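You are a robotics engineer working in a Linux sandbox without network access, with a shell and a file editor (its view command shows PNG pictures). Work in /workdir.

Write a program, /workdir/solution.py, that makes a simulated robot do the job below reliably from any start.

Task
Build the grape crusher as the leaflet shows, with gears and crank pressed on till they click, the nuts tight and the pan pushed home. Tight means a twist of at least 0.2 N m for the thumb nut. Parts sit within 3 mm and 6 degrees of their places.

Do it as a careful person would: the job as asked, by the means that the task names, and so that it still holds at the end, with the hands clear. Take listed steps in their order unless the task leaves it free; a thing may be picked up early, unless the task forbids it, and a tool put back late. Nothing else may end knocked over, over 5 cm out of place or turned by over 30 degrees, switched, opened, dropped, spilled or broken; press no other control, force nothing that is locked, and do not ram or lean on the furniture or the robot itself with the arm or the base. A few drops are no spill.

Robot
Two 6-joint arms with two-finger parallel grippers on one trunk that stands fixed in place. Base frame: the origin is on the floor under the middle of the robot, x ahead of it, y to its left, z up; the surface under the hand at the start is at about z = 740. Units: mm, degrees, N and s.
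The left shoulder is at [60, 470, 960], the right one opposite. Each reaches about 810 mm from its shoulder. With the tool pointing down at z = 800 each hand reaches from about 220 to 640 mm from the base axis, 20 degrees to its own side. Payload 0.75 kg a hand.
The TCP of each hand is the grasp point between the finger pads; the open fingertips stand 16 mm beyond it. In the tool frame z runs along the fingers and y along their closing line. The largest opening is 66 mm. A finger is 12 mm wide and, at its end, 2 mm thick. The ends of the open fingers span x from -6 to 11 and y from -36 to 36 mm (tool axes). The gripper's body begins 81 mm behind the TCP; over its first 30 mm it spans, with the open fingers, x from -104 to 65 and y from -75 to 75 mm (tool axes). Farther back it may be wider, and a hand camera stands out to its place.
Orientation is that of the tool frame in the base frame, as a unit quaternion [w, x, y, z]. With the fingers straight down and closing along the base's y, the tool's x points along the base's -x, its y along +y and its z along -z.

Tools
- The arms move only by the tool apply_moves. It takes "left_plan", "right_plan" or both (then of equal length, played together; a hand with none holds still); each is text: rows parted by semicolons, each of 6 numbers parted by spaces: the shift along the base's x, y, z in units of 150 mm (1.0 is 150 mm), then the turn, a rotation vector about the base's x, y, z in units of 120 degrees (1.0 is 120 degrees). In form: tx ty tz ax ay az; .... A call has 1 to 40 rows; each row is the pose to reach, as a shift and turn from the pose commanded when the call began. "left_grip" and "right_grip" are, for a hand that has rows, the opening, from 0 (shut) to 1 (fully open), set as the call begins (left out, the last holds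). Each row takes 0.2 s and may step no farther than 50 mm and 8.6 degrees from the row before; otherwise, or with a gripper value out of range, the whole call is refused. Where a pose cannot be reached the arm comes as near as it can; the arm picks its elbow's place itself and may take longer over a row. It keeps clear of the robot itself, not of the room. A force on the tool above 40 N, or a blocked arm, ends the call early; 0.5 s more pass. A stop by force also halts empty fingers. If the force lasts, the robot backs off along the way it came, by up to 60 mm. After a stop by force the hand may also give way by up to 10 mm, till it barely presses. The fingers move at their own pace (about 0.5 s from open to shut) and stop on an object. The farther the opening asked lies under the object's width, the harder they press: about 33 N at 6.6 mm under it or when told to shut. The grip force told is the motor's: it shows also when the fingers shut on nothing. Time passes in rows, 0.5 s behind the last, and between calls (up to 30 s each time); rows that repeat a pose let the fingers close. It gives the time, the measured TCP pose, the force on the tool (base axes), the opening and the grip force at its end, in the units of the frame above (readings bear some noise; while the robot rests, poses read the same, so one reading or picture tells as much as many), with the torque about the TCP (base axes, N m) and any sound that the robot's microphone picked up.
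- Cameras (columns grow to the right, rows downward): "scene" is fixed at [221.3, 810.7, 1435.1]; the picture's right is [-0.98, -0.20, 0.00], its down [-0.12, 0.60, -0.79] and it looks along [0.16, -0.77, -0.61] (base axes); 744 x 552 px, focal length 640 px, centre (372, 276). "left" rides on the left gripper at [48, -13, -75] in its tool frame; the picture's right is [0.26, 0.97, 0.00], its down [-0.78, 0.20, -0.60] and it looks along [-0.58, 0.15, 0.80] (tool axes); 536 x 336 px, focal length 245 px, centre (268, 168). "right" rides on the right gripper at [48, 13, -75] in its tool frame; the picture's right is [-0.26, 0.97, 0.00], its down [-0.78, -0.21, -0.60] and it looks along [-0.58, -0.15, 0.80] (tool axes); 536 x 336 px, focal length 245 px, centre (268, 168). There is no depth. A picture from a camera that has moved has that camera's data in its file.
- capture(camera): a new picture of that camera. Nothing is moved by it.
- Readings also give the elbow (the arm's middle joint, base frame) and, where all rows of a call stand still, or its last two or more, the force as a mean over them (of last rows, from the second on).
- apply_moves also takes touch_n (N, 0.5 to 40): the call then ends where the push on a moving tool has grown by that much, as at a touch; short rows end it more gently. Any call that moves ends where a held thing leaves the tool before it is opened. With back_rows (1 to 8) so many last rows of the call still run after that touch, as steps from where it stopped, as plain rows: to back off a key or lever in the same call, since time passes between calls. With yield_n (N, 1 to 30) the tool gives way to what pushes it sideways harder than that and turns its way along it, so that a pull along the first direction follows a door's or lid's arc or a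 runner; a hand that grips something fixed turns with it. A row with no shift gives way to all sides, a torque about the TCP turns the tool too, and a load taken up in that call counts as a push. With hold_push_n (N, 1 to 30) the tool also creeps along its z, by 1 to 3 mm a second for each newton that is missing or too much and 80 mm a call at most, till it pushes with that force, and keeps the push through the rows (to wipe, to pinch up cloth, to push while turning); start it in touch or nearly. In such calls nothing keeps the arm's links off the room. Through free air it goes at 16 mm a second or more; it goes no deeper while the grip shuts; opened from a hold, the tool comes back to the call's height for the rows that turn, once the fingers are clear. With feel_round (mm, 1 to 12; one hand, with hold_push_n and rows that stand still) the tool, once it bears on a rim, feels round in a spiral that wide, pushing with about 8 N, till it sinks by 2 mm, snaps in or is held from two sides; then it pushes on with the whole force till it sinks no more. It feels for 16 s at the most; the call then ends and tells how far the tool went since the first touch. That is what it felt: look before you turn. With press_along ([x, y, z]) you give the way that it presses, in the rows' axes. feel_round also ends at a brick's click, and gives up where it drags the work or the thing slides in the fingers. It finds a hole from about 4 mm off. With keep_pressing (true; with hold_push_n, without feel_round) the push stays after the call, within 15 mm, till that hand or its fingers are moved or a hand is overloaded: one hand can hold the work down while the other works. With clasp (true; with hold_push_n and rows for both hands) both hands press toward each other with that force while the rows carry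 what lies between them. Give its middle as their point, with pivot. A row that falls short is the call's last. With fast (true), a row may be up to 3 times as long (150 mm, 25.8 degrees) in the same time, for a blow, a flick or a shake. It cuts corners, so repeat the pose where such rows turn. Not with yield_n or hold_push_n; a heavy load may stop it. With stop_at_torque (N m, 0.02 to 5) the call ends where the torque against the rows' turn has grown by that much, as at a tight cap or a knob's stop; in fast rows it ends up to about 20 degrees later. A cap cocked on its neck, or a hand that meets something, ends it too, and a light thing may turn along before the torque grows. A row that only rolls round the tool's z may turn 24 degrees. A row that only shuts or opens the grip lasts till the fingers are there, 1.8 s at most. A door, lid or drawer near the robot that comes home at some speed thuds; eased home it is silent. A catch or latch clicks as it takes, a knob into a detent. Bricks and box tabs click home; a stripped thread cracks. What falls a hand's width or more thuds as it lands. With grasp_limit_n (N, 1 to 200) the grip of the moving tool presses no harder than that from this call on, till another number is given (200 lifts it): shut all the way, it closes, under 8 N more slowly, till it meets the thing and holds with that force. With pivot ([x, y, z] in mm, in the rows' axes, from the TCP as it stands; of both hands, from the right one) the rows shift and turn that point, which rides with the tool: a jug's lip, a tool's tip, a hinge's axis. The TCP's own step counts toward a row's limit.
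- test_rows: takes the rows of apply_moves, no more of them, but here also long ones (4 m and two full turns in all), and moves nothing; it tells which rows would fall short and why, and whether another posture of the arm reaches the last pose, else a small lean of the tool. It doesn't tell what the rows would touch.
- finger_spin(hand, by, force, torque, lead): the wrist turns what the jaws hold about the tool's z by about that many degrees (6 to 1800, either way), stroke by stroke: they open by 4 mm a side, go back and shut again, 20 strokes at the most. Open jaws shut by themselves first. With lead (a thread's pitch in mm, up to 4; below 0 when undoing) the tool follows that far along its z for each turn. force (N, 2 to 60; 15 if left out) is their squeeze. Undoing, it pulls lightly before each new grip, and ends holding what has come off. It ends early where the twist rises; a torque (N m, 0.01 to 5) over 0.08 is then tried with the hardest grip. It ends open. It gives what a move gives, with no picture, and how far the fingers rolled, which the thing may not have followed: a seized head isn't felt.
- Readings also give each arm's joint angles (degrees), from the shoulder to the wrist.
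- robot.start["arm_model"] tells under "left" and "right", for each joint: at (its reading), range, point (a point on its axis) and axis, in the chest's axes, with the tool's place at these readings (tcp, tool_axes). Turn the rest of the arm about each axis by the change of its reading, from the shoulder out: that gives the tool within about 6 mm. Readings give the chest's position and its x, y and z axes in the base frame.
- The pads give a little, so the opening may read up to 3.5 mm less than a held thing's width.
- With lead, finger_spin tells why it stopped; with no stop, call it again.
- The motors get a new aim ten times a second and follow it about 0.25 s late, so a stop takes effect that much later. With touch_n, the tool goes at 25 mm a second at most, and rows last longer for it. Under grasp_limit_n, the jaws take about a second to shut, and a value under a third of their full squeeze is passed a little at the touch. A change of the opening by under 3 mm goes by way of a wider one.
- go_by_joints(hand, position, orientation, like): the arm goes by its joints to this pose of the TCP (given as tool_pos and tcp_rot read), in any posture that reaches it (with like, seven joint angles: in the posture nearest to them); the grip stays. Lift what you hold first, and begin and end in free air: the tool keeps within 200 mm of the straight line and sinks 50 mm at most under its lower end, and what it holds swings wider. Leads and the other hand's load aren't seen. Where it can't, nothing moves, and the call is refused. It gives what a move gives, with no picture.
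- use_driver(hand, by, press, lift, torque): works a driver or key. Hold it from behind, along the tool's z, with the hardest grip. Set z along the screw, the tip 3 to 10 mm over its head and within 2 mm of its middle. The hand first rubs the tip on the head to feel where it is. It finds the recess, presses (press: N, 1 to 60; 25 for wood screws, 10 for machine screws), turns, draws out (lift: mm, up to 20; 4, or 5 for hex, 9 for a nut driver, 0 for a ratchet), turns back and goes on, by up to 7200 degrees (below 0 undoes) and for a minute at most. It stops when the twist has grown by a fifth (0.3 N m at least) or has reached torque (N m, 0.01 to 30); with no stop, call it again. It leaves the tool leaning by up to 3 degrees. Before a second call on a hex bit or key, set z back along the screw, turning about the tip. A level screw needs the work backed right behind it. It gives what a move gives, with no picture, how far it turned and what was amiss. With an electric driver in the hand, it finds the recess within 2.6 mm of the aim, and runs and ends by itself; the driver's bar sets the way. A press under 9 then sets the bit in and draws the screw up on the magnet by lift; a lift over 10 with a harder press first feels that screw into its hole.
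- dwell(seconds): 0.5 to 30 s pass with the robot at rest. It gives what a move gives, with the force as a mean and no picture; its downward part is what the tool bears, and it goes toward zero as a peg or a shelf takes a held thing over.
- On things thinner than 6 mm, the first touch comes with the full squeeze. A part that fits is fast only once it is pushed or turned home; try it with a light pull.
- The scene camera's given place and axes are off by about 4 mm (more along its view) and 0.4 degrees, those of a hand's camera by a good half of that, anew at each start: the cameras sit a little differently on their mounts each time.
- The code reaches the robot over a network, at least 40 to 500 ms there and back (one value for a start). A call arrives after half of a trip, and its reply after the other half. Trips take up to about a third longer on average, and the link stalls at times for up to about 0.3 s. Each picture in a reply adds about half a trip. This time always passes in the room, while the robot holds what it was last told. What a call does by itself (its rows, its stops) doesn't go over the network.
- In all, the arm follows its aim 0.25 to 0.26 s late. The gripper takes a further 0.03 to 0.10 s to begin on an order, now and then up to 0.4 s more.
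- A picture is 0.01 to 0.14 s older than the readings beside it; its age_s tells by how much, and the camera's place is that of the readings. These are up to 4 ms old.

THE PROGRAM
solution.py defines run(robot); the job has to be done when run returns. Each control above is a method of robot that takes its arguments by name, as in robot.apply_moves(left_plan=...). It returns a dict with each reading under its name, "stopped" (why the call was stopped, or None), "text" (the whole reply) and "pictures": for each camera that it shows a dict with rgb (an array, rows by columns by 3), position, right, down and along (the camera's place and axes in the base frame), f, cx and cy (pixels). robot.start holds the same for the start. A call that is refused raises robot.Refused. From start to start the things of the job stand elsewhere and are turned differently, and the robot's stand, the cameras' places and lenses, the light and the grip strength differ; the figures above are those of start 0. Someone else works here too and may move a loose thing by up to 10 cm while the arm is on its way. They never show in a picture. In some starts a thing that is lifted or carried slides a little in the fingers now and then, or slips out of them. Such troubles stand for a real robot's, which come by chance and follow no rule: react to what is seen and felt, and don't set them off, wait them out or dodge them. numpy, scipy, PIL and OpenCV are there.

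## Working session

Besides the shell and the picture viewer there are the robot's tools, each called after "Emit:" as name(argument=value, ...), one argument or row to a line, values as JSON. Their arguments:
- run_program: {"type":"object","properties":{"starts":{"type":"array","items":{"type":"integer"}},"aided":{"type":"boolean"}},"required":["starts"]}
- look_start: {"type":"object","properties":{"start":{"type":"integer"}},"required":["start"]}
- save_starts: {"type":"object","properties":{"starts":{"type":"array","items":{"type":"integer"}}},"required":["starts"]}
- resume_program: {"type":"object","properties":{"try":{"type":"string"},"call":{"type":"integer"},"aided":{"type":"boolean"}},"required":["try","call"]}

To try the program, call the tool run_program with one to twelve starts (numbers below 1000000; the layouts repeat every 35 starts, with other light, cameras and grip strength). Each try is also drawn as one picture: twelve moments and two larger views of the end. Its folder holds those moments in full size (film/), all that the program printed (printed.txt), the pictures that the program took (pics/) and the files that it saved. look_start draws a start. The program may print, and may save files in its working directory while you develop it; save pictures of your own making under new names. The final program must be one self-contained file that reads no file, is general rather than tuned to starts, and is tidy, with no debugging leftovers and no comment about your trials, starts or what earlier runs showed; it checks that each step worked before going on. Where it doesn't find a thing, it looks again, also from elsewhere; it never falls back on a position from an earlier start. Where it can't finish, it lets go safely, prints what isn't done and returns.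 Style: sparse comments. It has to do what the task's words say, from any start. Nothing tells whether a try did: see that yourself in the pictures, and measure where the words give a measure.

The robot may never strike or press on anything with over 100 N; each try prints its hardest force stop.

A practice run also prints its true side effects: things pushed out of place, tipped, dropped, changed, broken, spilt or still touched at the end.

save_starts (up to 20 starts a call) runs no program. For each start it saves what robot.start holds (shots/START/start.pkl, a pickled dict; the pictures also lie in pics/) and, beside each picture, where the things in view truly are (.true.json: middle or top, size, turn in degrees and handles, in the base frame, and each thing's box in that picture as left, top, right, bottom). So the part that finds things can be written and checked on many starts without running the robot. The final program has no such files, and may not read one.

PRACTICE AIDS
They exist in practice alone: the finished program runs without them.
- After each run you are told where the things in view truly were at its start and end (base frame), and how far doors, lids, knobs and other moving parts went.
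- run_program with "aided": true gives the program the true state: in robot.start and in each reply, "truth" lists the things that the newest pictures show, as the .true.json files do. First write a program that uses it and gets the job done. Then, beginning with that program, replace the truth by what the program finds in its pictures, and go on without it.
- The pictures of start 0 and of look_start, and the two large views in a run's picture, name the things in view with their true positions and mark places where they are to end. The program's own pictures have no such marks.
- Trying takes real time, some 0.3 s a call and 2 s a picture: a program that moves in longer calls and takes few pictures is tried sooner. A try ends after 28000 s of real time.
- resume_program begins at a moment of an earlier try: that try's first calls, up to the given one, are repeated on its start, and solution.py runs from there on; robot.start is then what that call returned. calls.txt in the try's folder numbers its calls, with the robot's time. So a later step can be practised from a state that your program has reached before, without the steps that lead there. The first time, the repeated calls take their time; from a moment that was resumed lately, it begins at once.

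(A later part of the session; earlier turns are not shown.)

View /workdir/v/a.png

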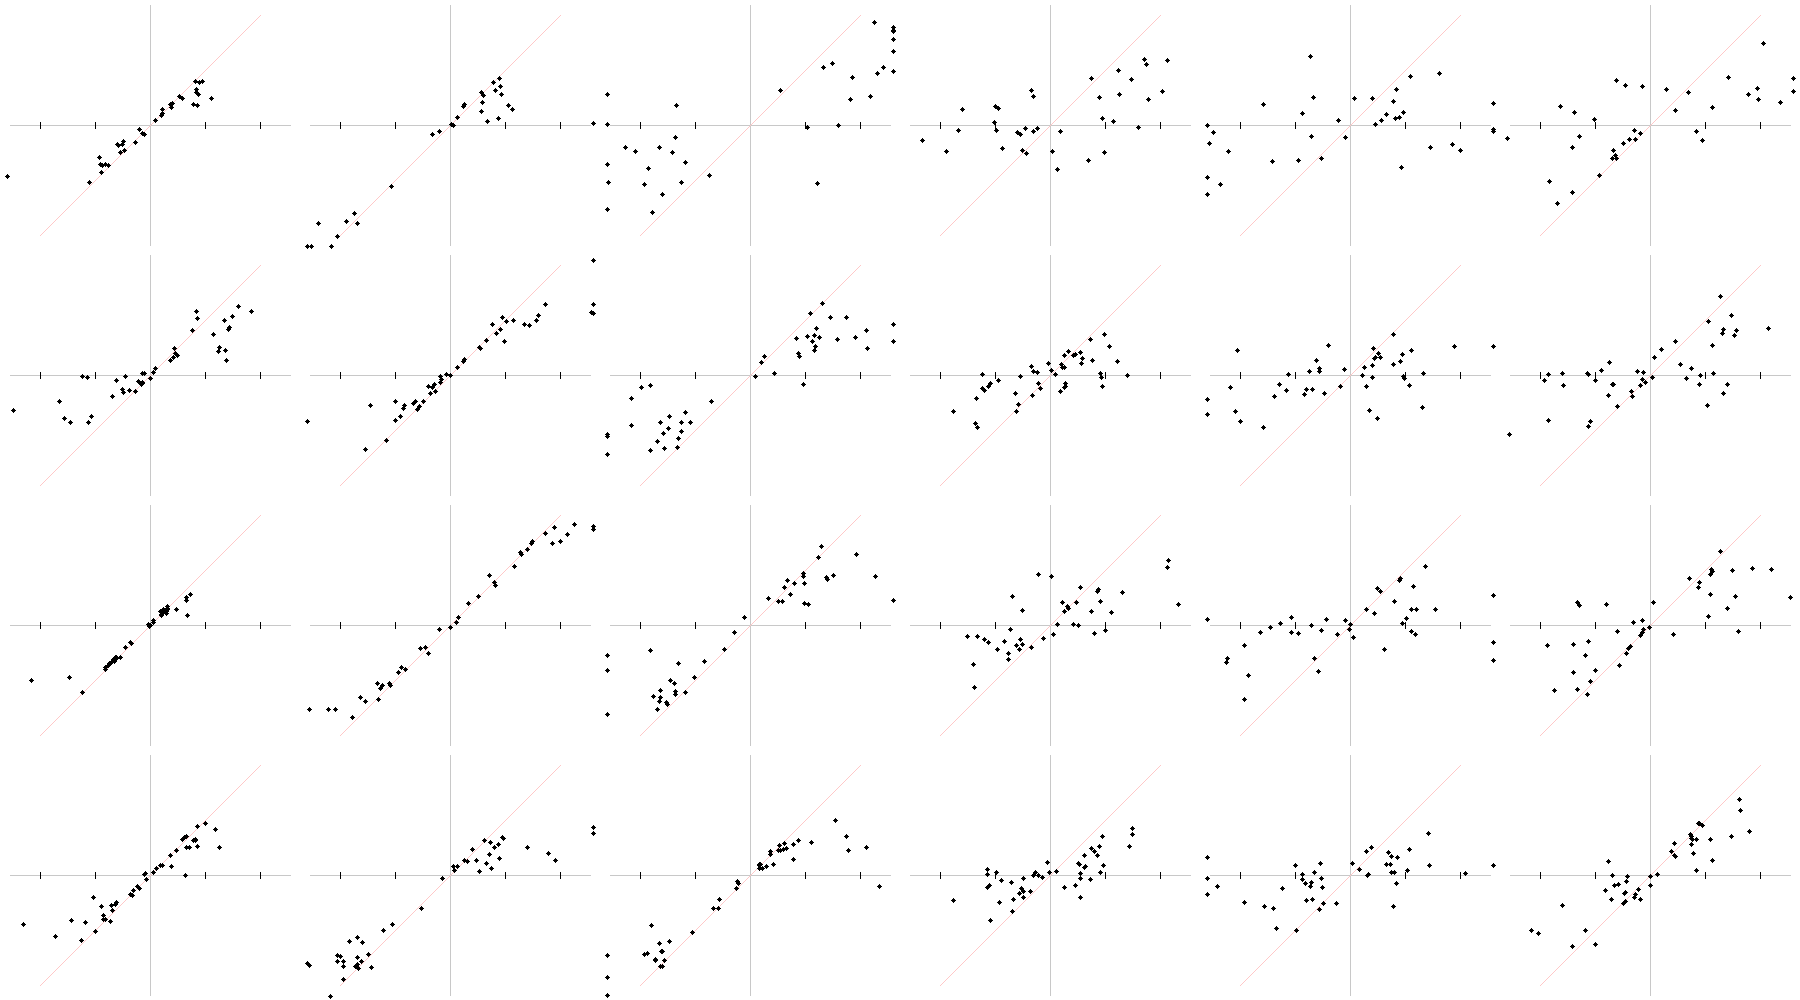

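```bash
cd /workdir && ls && ls src tools && wc -l src/*.py
```

```text
old
pics
runs
shots
solution.py
src
start0
tools
v
src:
a_geom.py
b_models.py
c_kin.py
d_view.py
e1.py
e2.py
e_calib.py
f_arm.py
t1.py
v_core.py
x_base.py

tools:
b1.py
b2.py
b3.py
b4.py
b5.py
c1.py
c10.py
c11.py
c12.py
c13.py
c14.py
c2.py
c3.py
c4.py
c5.py
c6.py
c7.py
c8.py
c9.py
crop.py
dev.py
dev2.py
grid.py
lg.py
lg2.py
mont.py
truth.py
zoom.py
  184 src/a_geom.py
   94 src/b_models.py
   65 src/c_kin.py
  202 src/d_view.py
   20 src/e1.py
   22 src/e2.py
  123 src/e_calib.py
  127 src/f_arm.py
   24 src/t1.py
  165 src/v_core.py
  135 src/x_base.py
 1161 total
```

```bash
cd /workdir && cat src/a_geom.py src/b_models.py src/c_kin.py
```

```text
"""Builds the grape crusher with two arms, guided by edge models of its parts in the hand cameras."""
import itertools
import math

import cv2
import numpy as np
from scipy.spatial import ConvexHull
from scipy.spatial.transform import Rotation

TABLE, BOARD = 740.0, 751.0
X, Y, Z = np.eye(3)


class Trouble(Exception):
    """A step did not work."""


# ---------------------------------------------------------------- geometry (mm, degrees)

def unit(v):
    v = np.asarray(v, float)
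    return v / np.maximum(np.linalg.norm(v, axis=-1, keepdims=True), 1e-12)


def norm(v):
    return float(np.linalg.norm(v))


def angle(a, b):
    return math.degrees(math.acos(np.clip(unit(a) @ unit(b), -1, 1)))


def rot(axis, deg):
    x, y, z = axis
    c, s = math.cos(math.radians(deg)), math.sin(math.radians(deg))
    d = 1 - c
    return np.array([[c + x * x * d, x * y * d - z * s, x * z * d + y * s],
                     [x * y * d + z * s, c + y * y * d, y * z * d - x * s],
                     [x * z * d - y * s, y * z * d + x * s, c + z * z * d]])


def rmat(v):
    return rot(unit(v), norm(v))


def rvec(R):
    return np.degrees(Rotation.from_matrix(R).as_rotvec())


def onto(a, b):
    """The least rotation that takes direction a to b."""
    axis = np.cross(a, b)
    if norm(axis) < 1e-9:
        axis = np.cross(a, X if abs(a[0]) < 0.9 else Y)
    return rot(unit(axis), angle(a, b))


def pose(R=None, p=(0, 0, 0)):
    T = np.eye(4)
    if R is not None:
        T[:3, :3] = R
    T[:3, 3] = p
    return T


def at(*p):
    return pose(None, p)


def inv(T):
    return pose(T[:3, :3].T, -T[:3, :3].T @ T[:3, 3])


def put(T, P):
    return np.asarray(P, float) @ T[:3, :3].T + T[:3, 3]


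def shifted(T, d):
    return pose(T[:3, :3], T[:3, 3] + d)


def moved(T, d):
    """T turned by d[:3] about its own origin and shifted by d[3:], in base axes."""
    return pose(rmat(d[:3]) @ T[:3, :3], T[:3, 3] + d[3:])


def gap(T, T0):
    return np.r_[rvec(T[:3, :3] @ T0[:3, :3].T), T[:3, 3] - T0[:3, 3]]


def about(point, R):
    return pose(R, point - R @ point)


def spread(turn, shift, R=np.eye(3)):
    """A pose covariance from standard deviations about and along the axes of R."""
    B = np.kron(np.eye(2), R)
    return B @ np.diag(np.r_[np.ones(3) * turn, np.ones(3) * shift] ** 2) @ B.T


def box(x0, x1, y0, y1, z0, z1):
    return np.array([[x, y, z] for x in (x0, x1) for y in (y0, y1) for z in (z0, z1)], float)


def prism(outline, axis, a0, a1):
    return np.array([np.insert(np.array(q, float), axis, a) for q in outline for a in (a0, a1)])


def ring(axis, c, r, n=24):
    a = np.arange(n) * 2 * np.pi / n
    P = np.zeros((n, 3))
    P[:, (axis + 1) % 3], P[:, (axis + 2) % 3] = r * np.cos(a), r * np.sin(a)
    return P + c


def cyl(axis, c, r, a0, a1, n=24):
    e = np.eye(3)[axis]
    return np.vstack([ring(axis, c + a0 * e, r, n), ring(axis, c + a1 * e, r, n)])


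class Shape:
    """A union of convex solids with sample points along its edges; marks are outlines drawn on a face."""

    def __init__(self, solids, step, marks=()):
        self.solids = solids
        self.V = np.vstack(list(solids) + [m for m, _ in marks])
        planes, edges, base = [], [], 0
        for k, S in enumerate(solids):
            hull = ConvexHull(S)
            eq = hull.equations
            planes.append(eq[np.unique(np.round(eq, 4) + 0.0, axis=0, return_index=True)[1]])
            for i, tri in enumerate(hull.simplices):
                for j, o in enumerate(hull.neighbors[i]):
                    if o > i and eq[i, :3] @ eq[o, :3] < 0.9995:
                        a, b = np.delete(tri, j) + base
                        edges.append((a, b, eq[i, :3], eq[o, :3], k))
            base += len(S)
        for M, n in marks:
            edges += [(base + i, base + (i + 1) % len(M), n, n, -1) for i in range(len(M))]
            base += len(M)
        self.first = np.cumsum([0] + [len(p) for p in planes[:-1]])
        self.planes = np.vstack(planes)
        rows = []
        for a, b, n1, n2, k in edges:
            length = norm(self.V[a] - self.V[b])
            m = max(1, round(length / step))
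            rows += [(a, b, (i + 0.5) / m, k, length / m, *n1, *n2) for i in range(m)]
        rows = np.array(rows)
        a, b, t = rows[:, 0].astype(int), rows[:, 1].astype(int), rows[:, 2:3]
        P, n1, n2 = self.V[a] * (1 - t) + self.V[b] * t, rows[:, 5:8], rows[:, 8:11]
        cos = (n1 * n2).sum(1, keepdims=True)
        out = [self.depth(P + 0.1 * d) > 0 for d in (unit(n1 * cos - n2) + 0.3 * n1, unit(n2 * cos - n1) + 0.3 * n2, n1 + n2)]
        mark, convex, hollow = rows[:, 3] < 0, out[0] & out[1] & out[2], (out[0] ^ out[1]) & ~out[2]
        self.a, self.b, self.t = a, b, t
        self.P, self.T, self.n1, self.n2, self.length = P, unit(self.V[b] - self.V[a]), n1, n2, rows[:, 4]
        self.round, self.hollow = (cos[:, 0] > 0.85) & ~mark, hollow & ~mark
        self.keep(mark | convex | hollow)
        self.low, self.high = self.V.min(0), self.V.max(0)
        self.mid = (self.low + self.high) / 2
        self.radius = np.linalg.norm(self.V - self.mid, axis=1).max()

    def keep(self, which):
        for name in ('a', 'b', 't', 'P', 'T', 'n1', 'n2', 'length', 'round', 'hollow'):
            setattr(self, name, getattr(self, name)[which])

    def depth(self, P):
        """Roughly the distance of each point from the shape, below zero inside."""
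        return np.maximum.reduceat(P @ self.planes[:, :3].T + self.planes[:, 3], self.first, axis=1).min(1)

    def hides(self, eye, P, grow=-0.05):
        d0 = self.planes[:, :3] @ eye + self.planes[:, 3] - grow
        rate = (P - eye) @ self.planes[:, :3].T
        rate[np.abs(rate) < 1e-9] = -1e-9
        t = -d0 / rate
        enter = np.maximum.reduceat(np.where(rate < 0, t, 0.0), self.first, axis=1)
        leave = np.minimum.reduceat(np.where(rate > 0, t, 1.0), self.first, axis=1)
        return (enter < leave).any(1)

    def seen(self, eye):
        """Indices of the edge samples in sight from eye, and which of them lie on an outline."""
        f1, f2 = (((eye - self.P) * n).sum(1) > 0 for n in (self.n1, self.n2))
        i = np.flatnonzero(np.where(self.round, f1 ^ f2, f1 | f2))
        i = i[~self.hides(eye, self.P[i])]
        return i, (f1 ^ f2)[i] & ~self.hollow[i]


# ---------------------------------------------------------------- shapes (x away from the robot, y to its left, as built in)

def frame_shape():
    S = [box(-92, 66, -100, 100, 0, 9), box(44, 56, -92, 92, 9, 87), box(-56, -44, -92, 92, 57, 87)]
    for s in (-1, 1):
        for t in (-1, 1):
            S.append(prism([(t * 92, 87), (t * 31.5, 87), (t * 31.5, 112.5), (t * 32.7, 115), (t * 92, 115)], 0, s * 44, s * 56))
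            S.append(cyl(2, np.array([s * 50, t * 80, 0]), 2.8, 115, 142, 16))
        S.append(prism([(-10.5, 87), (10.5, 87), (10.5, 112.5), (9.3, 115), (-9.3, 115), (-10.5, 112.5)], 0, s * 44, s * 56))
        S.append(prism([(-56, s * 92), (-56, s * 47.5), (-53, s * 45.5), (-44, s * 45.5), (-44, s * 92)], 2, 9, 57))
        S += [box(-44, 44, s * 92, s * 84, 9, 115), box(-44, 44, s * 45.5, s * 51, 9, 57)]
    return Shape(S, 4)


def finger_shape():
    blade = [(x, y, 16) for x in (8.36, -1.54) for y in (-0.12, 1.17)]
    blade += [(21.75, 5.87, -54), (-26.95, 7, -54), (18.98, 23.89, -36.52), (-19.61, 23.89, -36.52), (21.75, 24.83, -54), (-26.95, 24.83, -54)]
    return Shape([np.array(blade), cyl(1, np.array([18.8, 0, -49.7]), 8.3, 6.2, 26, 18), box(-18, 19.2, 7.3, 25.7, -81, -54)], 2)


def roller_board_shape():
    S = [box(-119.7, 179.5, -227.3, 31.7, 0, 10.5)]
    for x, y in itertools.product((-50, 50), (0, -70)):
        S.append(box(x - 4, x + 4, y - 14, y + 14, 10.5, 30))
        S += [prism([(y + t * 14, 30), (y + t * 5.6, 30), (y + t * 5.6, 36), (y + t * 7.8, 40.7), (y + t * 14, 40.7)], 0, x - 4, x + 4) for t in (-1, 1)]
    for y in (-136.1, -200.1):
        S += [box(50.3, 61.7, y - 10.8, y + 10.8, 10.5, 69.5), cyl(0, np.array([0, y, 56.3]), 3.3, 30.5, 50.3, 12)]
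    return Shape(S, 4)


def hopper_board_shape():
    return Shape([box(-76, 223.3, -41.7, 217.5, 0, 10.5), box(23.6, 35.3, -10.8, 10.8, 10.5, 95), cyl(0, Z * 82, 3.3, 2, 23.6, 12)], 4)


def pan_shape():
    S = [box(-48, 48, -42.4, 42.4, -21.6, -19.6), box(-73.6, -49.8, -8, 8, -7, 7)]
    for s in (-1, 1):
        S += [box(s * 47.8, s * 49.8, -40.4, 40.4, -21.6, 21.6), box(-45.8, 45.8, s * 42.4, s * 44.4, -21.6, 21.6)]
        S += [prism(np.array([(49.8, 40.4), (48.6, 43.2), (45.8, 44.4), (45.8, 42.4), (47.8, 40.4)]) * [s, t], 2, -21.6, 21.6) for t in (-1, 1)]
    return Shape(S, 3)


def hopper_shape():
    S, rims = [], ((38.6, 33.1, 1.7), (44.8, 42, 47.8))
    for s in (-1, 1):
        S += [box(s * 38.6, s * 57, -90.2, 90.2, 0, 1.7), box(-38.6, 38.6, s * 33.1, s * 90.2, 0, 1.7)]
        S.append(np.array([(s * (x + d), t * (y + d), z) for x, y, z in rims for d in (0, 1.7) for t in (-1, 1)]))
        S.append(np.array([(t * (x + d), s * (y + d), z) for x, y, z in rims for d in (0, 1.7) for t in (-1, 1)]))
    return Shape(S, 3, [(ring(2, np.array([x, y, 1.7]), 3.7, 12), Z) for x, y in STUDS])


def block_shape():
    S = [box(-9, 9, -10, 10, -8.3, -0.9)]
    for s in (-1, 1):
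        S.append(prism([(s * 10, -0.9), (s * 5.4, -0.9), (s * 5.4, 4.8), (s * 10, 8.3)], 0, -9, 9))
        S += [box(t * 9, t * 6.4, s * 10, s * 13.9, -8.3, 8.3) for t in (-1, 1)]
    return Shape(S, 1.5)


def roller_shape(tip, radius):
    o = np.zeros(3)
    return Shape([cyl(0, o, 19.6, -39.6, 39.6, 32), cyl(0, o, 5, -60.3, 60, 16), cyl(0, o, radius, -tip, -60.3, 16)], 3)


def bar_shape():
    holes = [(ring(2, np.array([0, y, z]), 3.6, 12), n) for y in (-80, 80) for z, n in ((9, Z), (0.5, -Z))]
    return Shape([box(-7, 7, -90, 90, 0.5, 9)] + [box(-5.4, 5.4, s * 11.4, s * 30.7, -9, 0.5) for s in (-1, 1)], 3, holes)


def gear_shape(bore):
    tooth = prism([(16.8, 2.9), (21, 1.7), (23.4, 0.8), (23.4, -0.8), (21, -1.7), (16.8, -2.9)], 0, -5.35, 5.35)
    S = [cyl(0, np.zeros(3), 17.8, -5.35, 5.35)] + [tooth @ rot(X, 30 * k).T for k in range(12)]
    return Shape(S, 2.5, [(ring(0, s * 5.35 * X, bore, 16), s * X) for s in (-1, 1)])


def crank_shape():
    knob = np.vstack([cyl(0, Z * -46.3, 8.7, -30.2, -8.8, 16), cyl(0, Z * -46.3, 7, -35.2, -2.8, 16)])
    S = [cyl(0, np.zeros(3), 10.6, -9.2, 9.2), box(-2.8, 4.8, -6.6, 6.6, -51.2, 0), knob]
    return Shape(S, 2, [(ring(0, s * 9.2 * X, 6, 16), s * X) for s in (-1, 1)])


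def nut_shape():
    o = np.zeros(3)
    return Shape([cyl(2, o, 12.9, -3, 8), cyl(2, o, 6.5, -8, -3, 16)], 2, [(ring(2, s * 8 * Z, 3, 12), s * Z) for s in (-1, 1)])


STUDS = list(itertools.product((50, -50), (80, -80)))
FRAME, FINGER = frame_shape(), finger_shape()
FIXTURES = {'frame': FRAME, 'roller board': roller_board_shape(), 'hopper board': hopper_board_shape()}
SHAPES = {'pan': pan_shape(), 'hopper': hopper_shape(), 'block': block_shape(), 'bar': bar_shape(), 'nut': nut_shape(),
          'short roller': roller_shape(70.3, 4.1), 'long roller': roller_shape(90.5, 4.8),
          'yellow gear': gear_shape(5), 'red gear': gear_shape(5.9), 'crank': crank_shape()}


# ---------------------------------------------------------------- the arms' geometry

SIDE = {'left': -1, 'right': 1}
LIMITS = np.array([[-175, 175], [-104, 70], [2, 178], [-175, 175], [-105, 126], [-175, 175.0]])
DOWN = np.diag([-1.0, 1.0, -1.0])
UPPER, FORE, HAND = np.array([59.6, 0, 299.9]), 300.0, 199.7


def shoulder(h):
    return np.array([60, -470 * SIDE[h], 960.0])


def chain(h, q):
    """The tool's pose, and each joint's axis and a point on it."""
    s = SIDE[h]
    A = rot(Z, s * q[0]) @ rot(Y, q[1])
    B = A @ rot(Y, q[2])
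    C = B @ rot(Z, s * q[3])
    R = C @ rot(Y, q[4]) @ rot(Z, s * q[5])
    base = shoulder(h)
    elbow = base + A @ UPPER
    wrist = elbow + B[:, 2] * FORE
    axes = np.array([s * Z, A[:, 1], A[:, 1], s * B[:, 2], C[:, 1], s * R[:, 2]])
    return pose(R, wrist + R[:, 2] * HAND), axes, np.array([base, base, elbow, wrist, wrist, wrist])


def fk(h, q):
    return chain(h, q)[0]


def jacobian(h, q):
    T, axes, points = chain(h, q)
    return np.hstack([axes, np.cross(axes, T[:3, 3] - points) * math.pi / 180]).T


def ik(h, T, reach=600.0, margin=3.0):
    """All joint angles that reach T with the elbow up and the wrist within reach of the shoulder."""
    s, R = SIDE[h], T[:3, :3]
    w = T[:3, 3] - R[:, 2] * HAND - shoulder(h)
    d, upper, kink = norm(w), norm(UPPER), math.degrees(math.atan2(UPPER[0], UPPER[2]))
    if not 130 < d < reach:
        return []
    q0 = math.degrees(math.atan2(w[1], w[0]))
    q1 = math.degrees(math.atan2(math.hypot(w[0], w[1]), w[2]) - math.acos((upper ** 2 + d * d - FORE ** 2) / (2 * upper * d))) - kink
    q2 = 180 + kink - math.degrees(math.acos((upper ** 2 + FORE ** 2 - d * d) / (2 * upper * FORE)))
    M = (rot(Z, q0) @ rot(Y, q1 + q2)).T @ R
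    found = []
    for k in (1, -1):
        wrist = np.degrees([math.atan2(k * M[1, 2], k * M[0, 2]), k * math.acos(max(-1, min(1, M[2, 2]))), math.atan2(k * M[2, 1], -k * M[2, 0])])
        q = np.array([s * q0, q1, q2, s * wrist[0], wrist[1], s * wrist[2]])
        if (q > LIMITS[:, 0] + margin).all() and (q < LIMITS[:, 1] - margin).all():
            found.append(q)
    return found


def leverage(h, q):
    """Each joint's share of the arm's weight, about 1 with the arm stretched out level."""
    T, axes, points = chain(h, q)
    masses = [(1, (points[1] + points[2]) / 2, 0.8), (2, (points[2] + points[3]) / 2, 0.9), (4, T[:3, 3] - T[:3, 2] * 120, 0.9)]
    torque = np.zeros(6)
    for last, p, m in masses:
        torque[:last + 1] += m * (np.cross(p - points, -Z) * axes).sum(1)[:last + 1]
    return torque / [1, 1200, 500, 72, 72, 1]
```

```bash
cd /workdir && cat src/d_view.py src/e_calib.py
```

```text
# ---------------------------------------------------------------- pictures

class View:
    """A picture with its camera's pose (camera to base)."""

    def __init__(self, pic):
        self.rgb = np.asarray(pic['rgb'])
        self.f, self.c = pic['f'], np.array([pic['cx'] - 0.5, pic['cy'] - 0.5])
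        U, _, Vt = np.linalg.svd(np.array([pic['right'], pic['down'], pic['along']], float).T)
        self.T = pose(U @ Vt, pic['position'])
        self.h, self.w = self.rgb.shape[:2]
        self.free = np.ones((self.h, self.w), bool)
        self.beside = self.free
        self.fingers = []
        self.img = cv2.GaussianBlur(self.rgb.astype(np.float32), (0, 0), 0.6)
        self.maps = {}

    @property
    def eye(self):
        return self.T[:3, 3]

    def pixel(self, Q):
        return Q[..., :2] / np.maximum(Q[..., 2:], 1.0) * self.f + self.c

    def project(self, P):
        return self.pixel(put(inv(self.T), P))

    def rays(self, uv):
        uv = (np.asarray(uv, float) - self.c) / self.f
        return np.concatenate([uv, np.ones_like(uv[..., :1])], -1) @ self.T[:3, :3].T

    def on_plane(self, uv, z):
        d = self.rays(uv)
        return self.eye + d * ((z - self.eye[2]) / d[..., 2:])

    def clear(self, uv, mask=None):
        u, v = np.rint(uv[..., 0]).astype(int), np.rint(uv[..., 1]).astype(int)
        inside = (u >= 3) & (u < self.w - 3) & (v >= 3) & (v < self.h - 3)
        return inside & (self.free if mask is None else mask)[np.clip(v, 0, self.h - 1), np.clip(u, 0, self.w - 1)]

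    def sample(self, uv, img=None):
        uv = np.atleast_2d(uv).astype(np.float32)
        return cv2.remap(self.img if img is None else img, uv[..., 0], uv[..., 1], cv2.INTER_LINEAR, borderMode=cv2.BORDER_REPLICATE)

    def cover(self, things, grow=0):
        """The pixels that these (shape, pose) pairs cover."""
        mask = np.zeros((self.h, self.w), np.uint8)
        for shape, T in things:
            C = inv(self.T) @ T
            for S in shape.solids:
                Q = put(C, S)
                ahead = Q[:, 2] > 5
                if not ahead.any():
                    continue
                A, B = Q[ahead, None], Q[None, ~ahead]
                cut = A + (B - A) * (A[..., 2:] - 5) / (A[..., 2:] - B[..., 2:])
                uv = np.clip(self.pixel(np.vstack([Q[ahead], cut.reshape(-1, 3)])), -3e4, 3e4)
                cv2.fillConvexPoly(mask, cv2.convexHull(np.rint(uv * 8).astype(np.int32)), 1, shift=3)
        return (cv2.dilate(mask, disc(grow)) if grow else mask) > 0

    def set_fingers(self, tool, width):
        self.fingers = [(FINGER, tool @ L) for L in jaws(width)]
        mask = self.cover(self.fingers).astype(np.uint8)
        self.free = cv2.dilate(mask, disc(3)) == 0
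        self.beside = self.free | (cv2.erode(mask, disc(3)) > 0)

    def place(self, T):
        change = T @ inv(self.T)
        self.T, self.fingers = T, [(s, change @ F) for s, F in self.fingers]

    def edge_maps(self, blur):
        """For eight directions, how much more edge there is near each pixel than is usual around it."""
        if blur not in self.maps:
            gx, gy = (cv2.Sobel(self.img, cv2.CV_32F, k, 1 - k, scale=0.2) for k in (1, 0))
            light = np.sqrt(self.img.mean(2) / 200 + 0.15)
            xx, yy, xy = (gx * gx).sum(2), (gy * gy).sum(2), (gx * gy).sum(2)
            size, way = np.sqrt(xx + yy) / light, np.arctan2(2 * xy, xx - yy)
            power = size ** 2 / (size ** 2 + 16.0 ** 2) * (size > 0.75 * cv2.dilate(size, disc(1))) * self.beside
            maps = []
            for k in range(8):
                e = (power * np.maximum(np.cos(way - k * np.pi / 4), 0) ** 3).astype(np.float32)
                e = cv2.GaussianBlur(cv2.dilate(e, disc(blur)), (0, 0), 0.4 + 0.4 * blur)
                maps.append(e - 0.6 * cv2.GaussianBlur(e, (0, 0), 3 + 3 * blur))
            self.maps[blur] = np.array(maps)
        return self.maps[blur]


def disc(r):
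    return cv2.getStructuringElement(cv2.MORPH_ELLIPSE, (2 * r + 1, 2 * r + 1))


def jaws(width):
    return [at(0, width / 2, 0), pose(np.diag([1, -1, 1.0]), [0, -width / 2, 0])]


def find_edges(view, uv, normal, reach, mask=None):
    """Along each normal, the offsets in pixels and the strengths of the three strongest steps in colour."""
    s = np.arange(-reach - 1.5, reach + 1.6, 0.5)
    line = uv[:, None] + normal[:, None] * s[:, None]
    side = normal[:, None, ::-1] * [1, -1]
    strip = sum(view.sample(line + side * k) for k in (-1.2, 0, 1.2)) / 3
    step = np.linalg.norm(strip[:, 3:] - strip[:, :-3], axis=2)
    step /= np.sqrt((strip[:, 3:] + strip[:, :-3]).mean(2) / 200 + 0.15)
    a, b, c = step[:, :-2], step[:, 1:-1], step[:, 2:]
    where = (s[2:-3] + 0.25) + 0.25 * (a - c) / np.minimum(a - 2 * b + c, -1e-6)
    peak = (b > a) & (b >= c) & view.clear(line[:, 2:-3], mask)
    power = np.where(peak, b * b / (b * b + 14.0 ** 2) * (0.7 + 0.3 * np.minimum(b / 60, 1)), 0)
    best = np.argsort(-power, axis=1)[:, :3]
    return np.clip(np.take_along_axis(where, best, 1), -99, 99), np.take_along_axis(power, best, 1)


def nearest_edge(error, power, sigma):
    """Each sample's likely edge offset, and how far to trust it."""
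    like = power ** 2 * np.exp(-0.5 * (error / sigma) ** 2)
    total = like.sum(1)
    return (like * error).sum(1) / (total + 1e-12), total / (total + 0.08)


class Sight:
    """The edge samples of a shape that a view shows."""

    def __init__(self, view, shape, T, others=(), near=False):
        self.view, self.shape = view, shape
        self.mask = view.beside if near else view.free
        i, outline = shape.seen(put(inv(T), view.eye))
        Q = put(inv(view.T) @ T, shape.P[i])
        ok = (Q[:, 2] > 8) & view.clear(view.pixel(Q), self.mask)
        self.whole = max(shape.length[i].sum(), 1e-6)
        for other, U in list(others) + (view.fingers if near else []):
            to, centre = put(T, shape.mid) - view.eye, put(U, other.mid) - view.eye
            miss = centre - to * np.clip(centre @ to / (to @ to), 0, 1)
            if ok.any() and norm(miss) < shape.radius + other.radius:
                ok[ok] = ~other.hides(put(inv(U), view.eye), put(inv(U) @ T, shape.P[i[ok]]), 0.5 if other is FINGER else -0.6)
        self.i, self.outline = i[ok], outline[ok]
        self.share = shape.length[self.i].sum() / self.whole

    def lines(self, T):
        """Each sample's place in the camera's frame, its pixel, its normal and its length in pixels."""
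        C = inv(self.view.T) @ T
        Q = put(C, self.shape.P[self.i])
        uv = self.view.pixel(Q)
        along = (self.view.pixel(Q + 0.1 * self.shape.T[self.i] @ C[:3, :3].T) - uv) * 10
        return Q, uv, unit(along)[:, ::-1] * [1, -1], np.linalg.norm(along, axis=1) * self.shape.length[self.i]

    def terms(self, T, sigma):
        """Normal equations for a change of pose, the share of the edges that are found, and their length in pixels."""
        if len(self.i) < 4:
            return np.zeros((6, 6)), np.zeros(6), 0.0, 0.0
        view = self.view
        Q, uv, n, size = self.lines(T)
        error, trust = nearest_edge(*find_edges(view, uv, n, max(3, round(2.5 * sigma)), self.mask), sigma)
        a = (np.c_[n, -(n * Q[:, :2]).sum(1) / Q[:, 2]] * view.f / Q[:, 2:]) @ view.T[:3, :3].T
        J = np.hstack([np.cross(self.shape.P[self.i] @ T[:3, :3].T, a) * math.pi / 180, a])
        size = np.minimum(size, 14) * np.where(self.outline, 1, 0.6)
        w = trust * size / (8 * sigma ** 2)
        return J.T @ (J * w[:, None]), J.T @ (w * error), trust @ size / size.sum(), size.sum()

    def best_shift(self, T, radius, blur):
        """The shift in the picture that lays these edges best on the picture's, and its score."""
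        if len(self.i) < 8:
            return np.zeros(2), 0.0
        view = self.view
        _, uv, n, size = self.lines(T)
        size = np.minimum(size, 14) * np.where(self.outline, 1, 0.6)
        pick = np.searchsorted(np.cumsum(size), (np.arange(120) + 0.5) / 120 * size.sum())
        k = np.rint(np.arctan2(n[pick, 1], n[pick, 0]) * 8 / np.pi).astype(int) % 8
        steps = np.arange(-(radius // blur), radius // blur + 1) * blur
        u = np.clip(np.rint(uv[pick, 0]).astype(int)[:, None] + steps, 0, view.w - 1)
        v = np.clip(np.rint(uv[pick, 1]).astype(int)[:, None] + steps, 0, view.h - 1)
        score = view.edge_maps(blur)[k[:, None, None], v[:, :, None], u[:, None, :]].mean(0)
        row, col = np.unravel_index(score.argmax(), score.shape)
        return np.array([steps[col], steps[row]], float), float(score[row, col])


class Fit:
    """A shape's pose fitted to the edges in some views, from a guess with covariance doubt."""

    def __init__(self, shape, views, T, doubt, sigmas=(3, 2, 1.4, 1, 0.8, 0.8), others=(), near=False, prior=None, slack=spread(0.12, 0.3)):
        prior = T if prior is None else prior
        loose, own = np.linalg.inv(doubt), slack
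        offsets = np.zeros((len(views), 6))
        for n, sigma in enumerate(sigmas):
            if n % 3 == 0:
                sights = [Sight(v, shape, T, others, near) for v in views]
            terms = [s.terms(moved(T, d), sigma) for s, d in zip(sights, offsets)]
            soft = [np.linalg.inv(np.eye(6) + t[0] @ own) for t in terms]
            pulls = [t[1] + t[0] @ d for t, d in zip(terms, offsets)]
            self.info = sum(S @ t[0] for S, t in zip(soft, terms))
            pull = sum(S @ g for S, g in zip(soft, pulls))
            step = np.linalg.solve(self.info + loose, pull + loose @ gap(prior, T))
            offsets = np.array([own @ S @ (g - t[0] @ step) for S, g, t in zip(soft, pulls, terms)])
            self.pull = pull - self.info @ step
            T = moved(T, step)
        self.T, self.doubt = T, np.linalg.inv(self.info + loose)
        self.size = sum(t[3] for t in terms)
        self.support = sum(t[2] * t[3] for t in terms) / max(self.size, 1e-6)
        self.share = max(s.share for s in sights)
        self.sights = sights
        d = gap(T, prior)
        self.strain = d @ loose @ d


# ---------------------------------------------------------------- where the hands and cameras truly are

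def nominal_mount(h):
    s = SIDE[h]
    along = unit([-0.577, -0.1527 * s, 0.8024])
    right = unit(np.cross(along, Z))
    return pose(np.array([right, np.cross(along, right), along]).T, [47.75, 12.7 * s, -75.3])


class Calibration:
    """Joint offsets, sag, bases and camera mounts, and the fixtures' places, fitted to all that was seen."""

    ARM = np.r_[1.5, 1.5, 1.5, 3, 3, 3, 0.7, 0.7, 0.7, 0.7, 0.1, 0.1, 0.1, 2.5, 2.5, 2.5, 0.2, 0.2, 0.2, 1.5, 1.5, 2.5]
    AT = {'left': 0, 'right': 22, 'scene': 44, 'frame': 50, 'roller board': 53, 'hopper board': 56}

    def __init__(self, scene):
        self.sigma = np.r_[self.ARM, self.ARM, 0.4, 0.4, 0.4, 3, 3, 6, np.tile([100, 100, 20], 3)]
        self.x = np.zeros(len(self.sigma))
        self.cov = np.diag(self.sigma ** 2)
        self.base = {'scene': scene, 'left': nominal_mount('left'), 'right': nominal_mount('right')}
        self.seen = []

    def offsets(self, h, q, x):
        a = x[self.AT[h]:]
        return a[:6] + np.r_[0, a[6:10], 0] * leverage(h, q)

    def stand(self, h, x):
        d = x[self.AT[h] + 10:self.AT[h] + 16]
        return shifted(about(shoulder(h), rmat(d[:3])), d[3:])

    def tool(self, h, q, x=None):
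        x = self.x if x is None else x
        return self.stand(h, x) @ fk(h, q + self.offsets(h, q, x))

    def joints(self, h, T, **limits):
        """The readings at which the tool truly is at T."""
        found = ik(h, inv(self.stand(h, self.x)) @ T, **limits)
        return [q - self.offsets(h, q - self.x[self.AT[h]:self.AT[h] + 6], self.x) for q in found]

    def mount(self, name, x=None):
        k = self.AT[name] + (16 if name in SIDE else 0)
        d = (self.x if x is None else x)[k:k + 6]
        return self.base[name] @ pose(rmat(d[:3]), d[3:])

    def camera(self, name, q, x=None):
        return self.mount(name, x) if name == 'scene' else self.tool(name, q, x) @ self.mount(name, x)

    def fixture(self, name, x=None):
        d = (self.x if x is None else x)[self.AT[name]:]
        return moved(self.base[name], np.array([0, 0, d[2], d[0], d[1], 0]))

    def relative(self, camera, q, name, x):
        if name == 'fingers':
            return inv(self.mount(camera, x))
        return inv(self.camera(camera, q, x)) @ self.fixture(name, x)

    def slopes(self, camera, q, name, eye):
        """How the pose at which a camera at eye would find a thing changes with each unknown."""
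        T = eye @ self.relative(camera, q, name, self.x)
        J = np.zeros((6, len(self.x)))
        k = self.AT[camera]
        columns = list(range(k, k + (22 if camera in SIDE else 6)))
        for j in columns[16:] if name == 'fingers' else columns + [self.AT[name] + i for i in range(3)]:
            x = self.x.copy()
            x[j] += 0.01
            J[:, j] = gap(eye @ self.relative(camera, q, name, x), T) / 0.01
        return T, J

    def expect(self, view, name):
        T, J = self.slopes(view.camera, view.q, name, view.T)
        return T, J @ self.cov @ J.T + spread(0.12, 0.3)

    def add(self, view, name, fit):
        """Takes in a fit of a fixture or the fingers. Each is linearised where it is added, and again by solve."""
        self.seen.append([view.camera, view.q, name, view.T, fit.T, fit.info, fit.pull, None])
        self.solve(1 if len(self.seen) > 12 else len(self.seen))

    def solve(self, latest):
        for _ in range(2):
            H, g = np.diag(self.sigma ** -2.0), np.zeros(len(self.x))
            for n, item in enumerate(self.seen):
                camera, q, name, eye, found, info, pull, _ = item
                if n >= len(self.seen) - latest:
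                    T, J = self.slopes(camera, q, name, eye)
                    item[-1] = J.T @ info @ J, J.T @ (pull + info @ (gap(found, T) + J @ self.x))
                H, g = H + item[-1][0], g + item[-1][1]
            self.cov = np.linalg.inv(H)
            self.x = self.cov @ g


def locate(view, shape, T, doubt, others=(), pivot=None):
    """Fits a shape whose place in the picture may be off by many pixels."""
    to = put(T, shape.mid) - view.eye
    lever = np.hstack([np.cross(np.eye(3), put(T, shape.mid) - T[:3, 3]).T * math.pi / 180, np.eye(3)])
    across = view.T[:3, :2].T @ lever
    wide = math.sqrt(np.linalg.eigvalsh(across @ doubt @ across.T)[-1]) * view.f / norm(to)
    roll = math.sqrt(unit(to) @ doubt[:3, :3] @ unit(to))
    if wide < 1.6 and roll < 0.8:
        return Fit(shape, [view], T, doubt, others=others)
    sight, guesses = Sight(view, shape, T, others), []
    for a in np.arange(-round(roll), round(roll) + 1) * 2.5:
        U = about(view.eye, rot(unit(to), a)) @ T
        shift, score = sight.best_shift(U, int(min(3 * wide + 6, 75)), 3)
        ray = view.rays(view.project(put(T, shape.mid)) + shift)
        guesses.append((score, about(view.eye, onto(to, ray)) @ U))
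    guesses.sort(key=lambda g: -g[0])
    fits = [Fit(shape, [view], U, doubt, (6, 5, 4, 3, 2.4, 2, 1.4, 1, 0.8), others, prior=T) for _, U in guesses[:3]]
    return max(fits, key=lambda f: f.support - 0.004 * f.strain)


def fit_fingers(view, cal, width):
    """Finds the camera's mount from the outlines of the open fingers."""
    T, doubt = cal.expect(view, 'fingers')
    pair = Shape([put(L, FINGER.solids[0]) for L in jaws(width)], 2)
    x, y, z = pair.P.T
    ridge = np.abs(y) - width / 2 > 0.3 * (16 - z)
    pair.keep((z > -30) & (x > 0) & ridge | (z > -50) & (x < 0) & ~ridge | (z > 15))
    fit = Fit(pair, [view], T, doubt, (10, 8, 6, 5, 4, 3, 2, 1.4, 1, 0.8, 0.8, 0.8), slack=spread(0.15, [0.2, 0.2, 0.9], view.T[:3, :3]))
    if fit.support > 0.45:
        cal.add(view, 'fingers', fit)
    return fit
```

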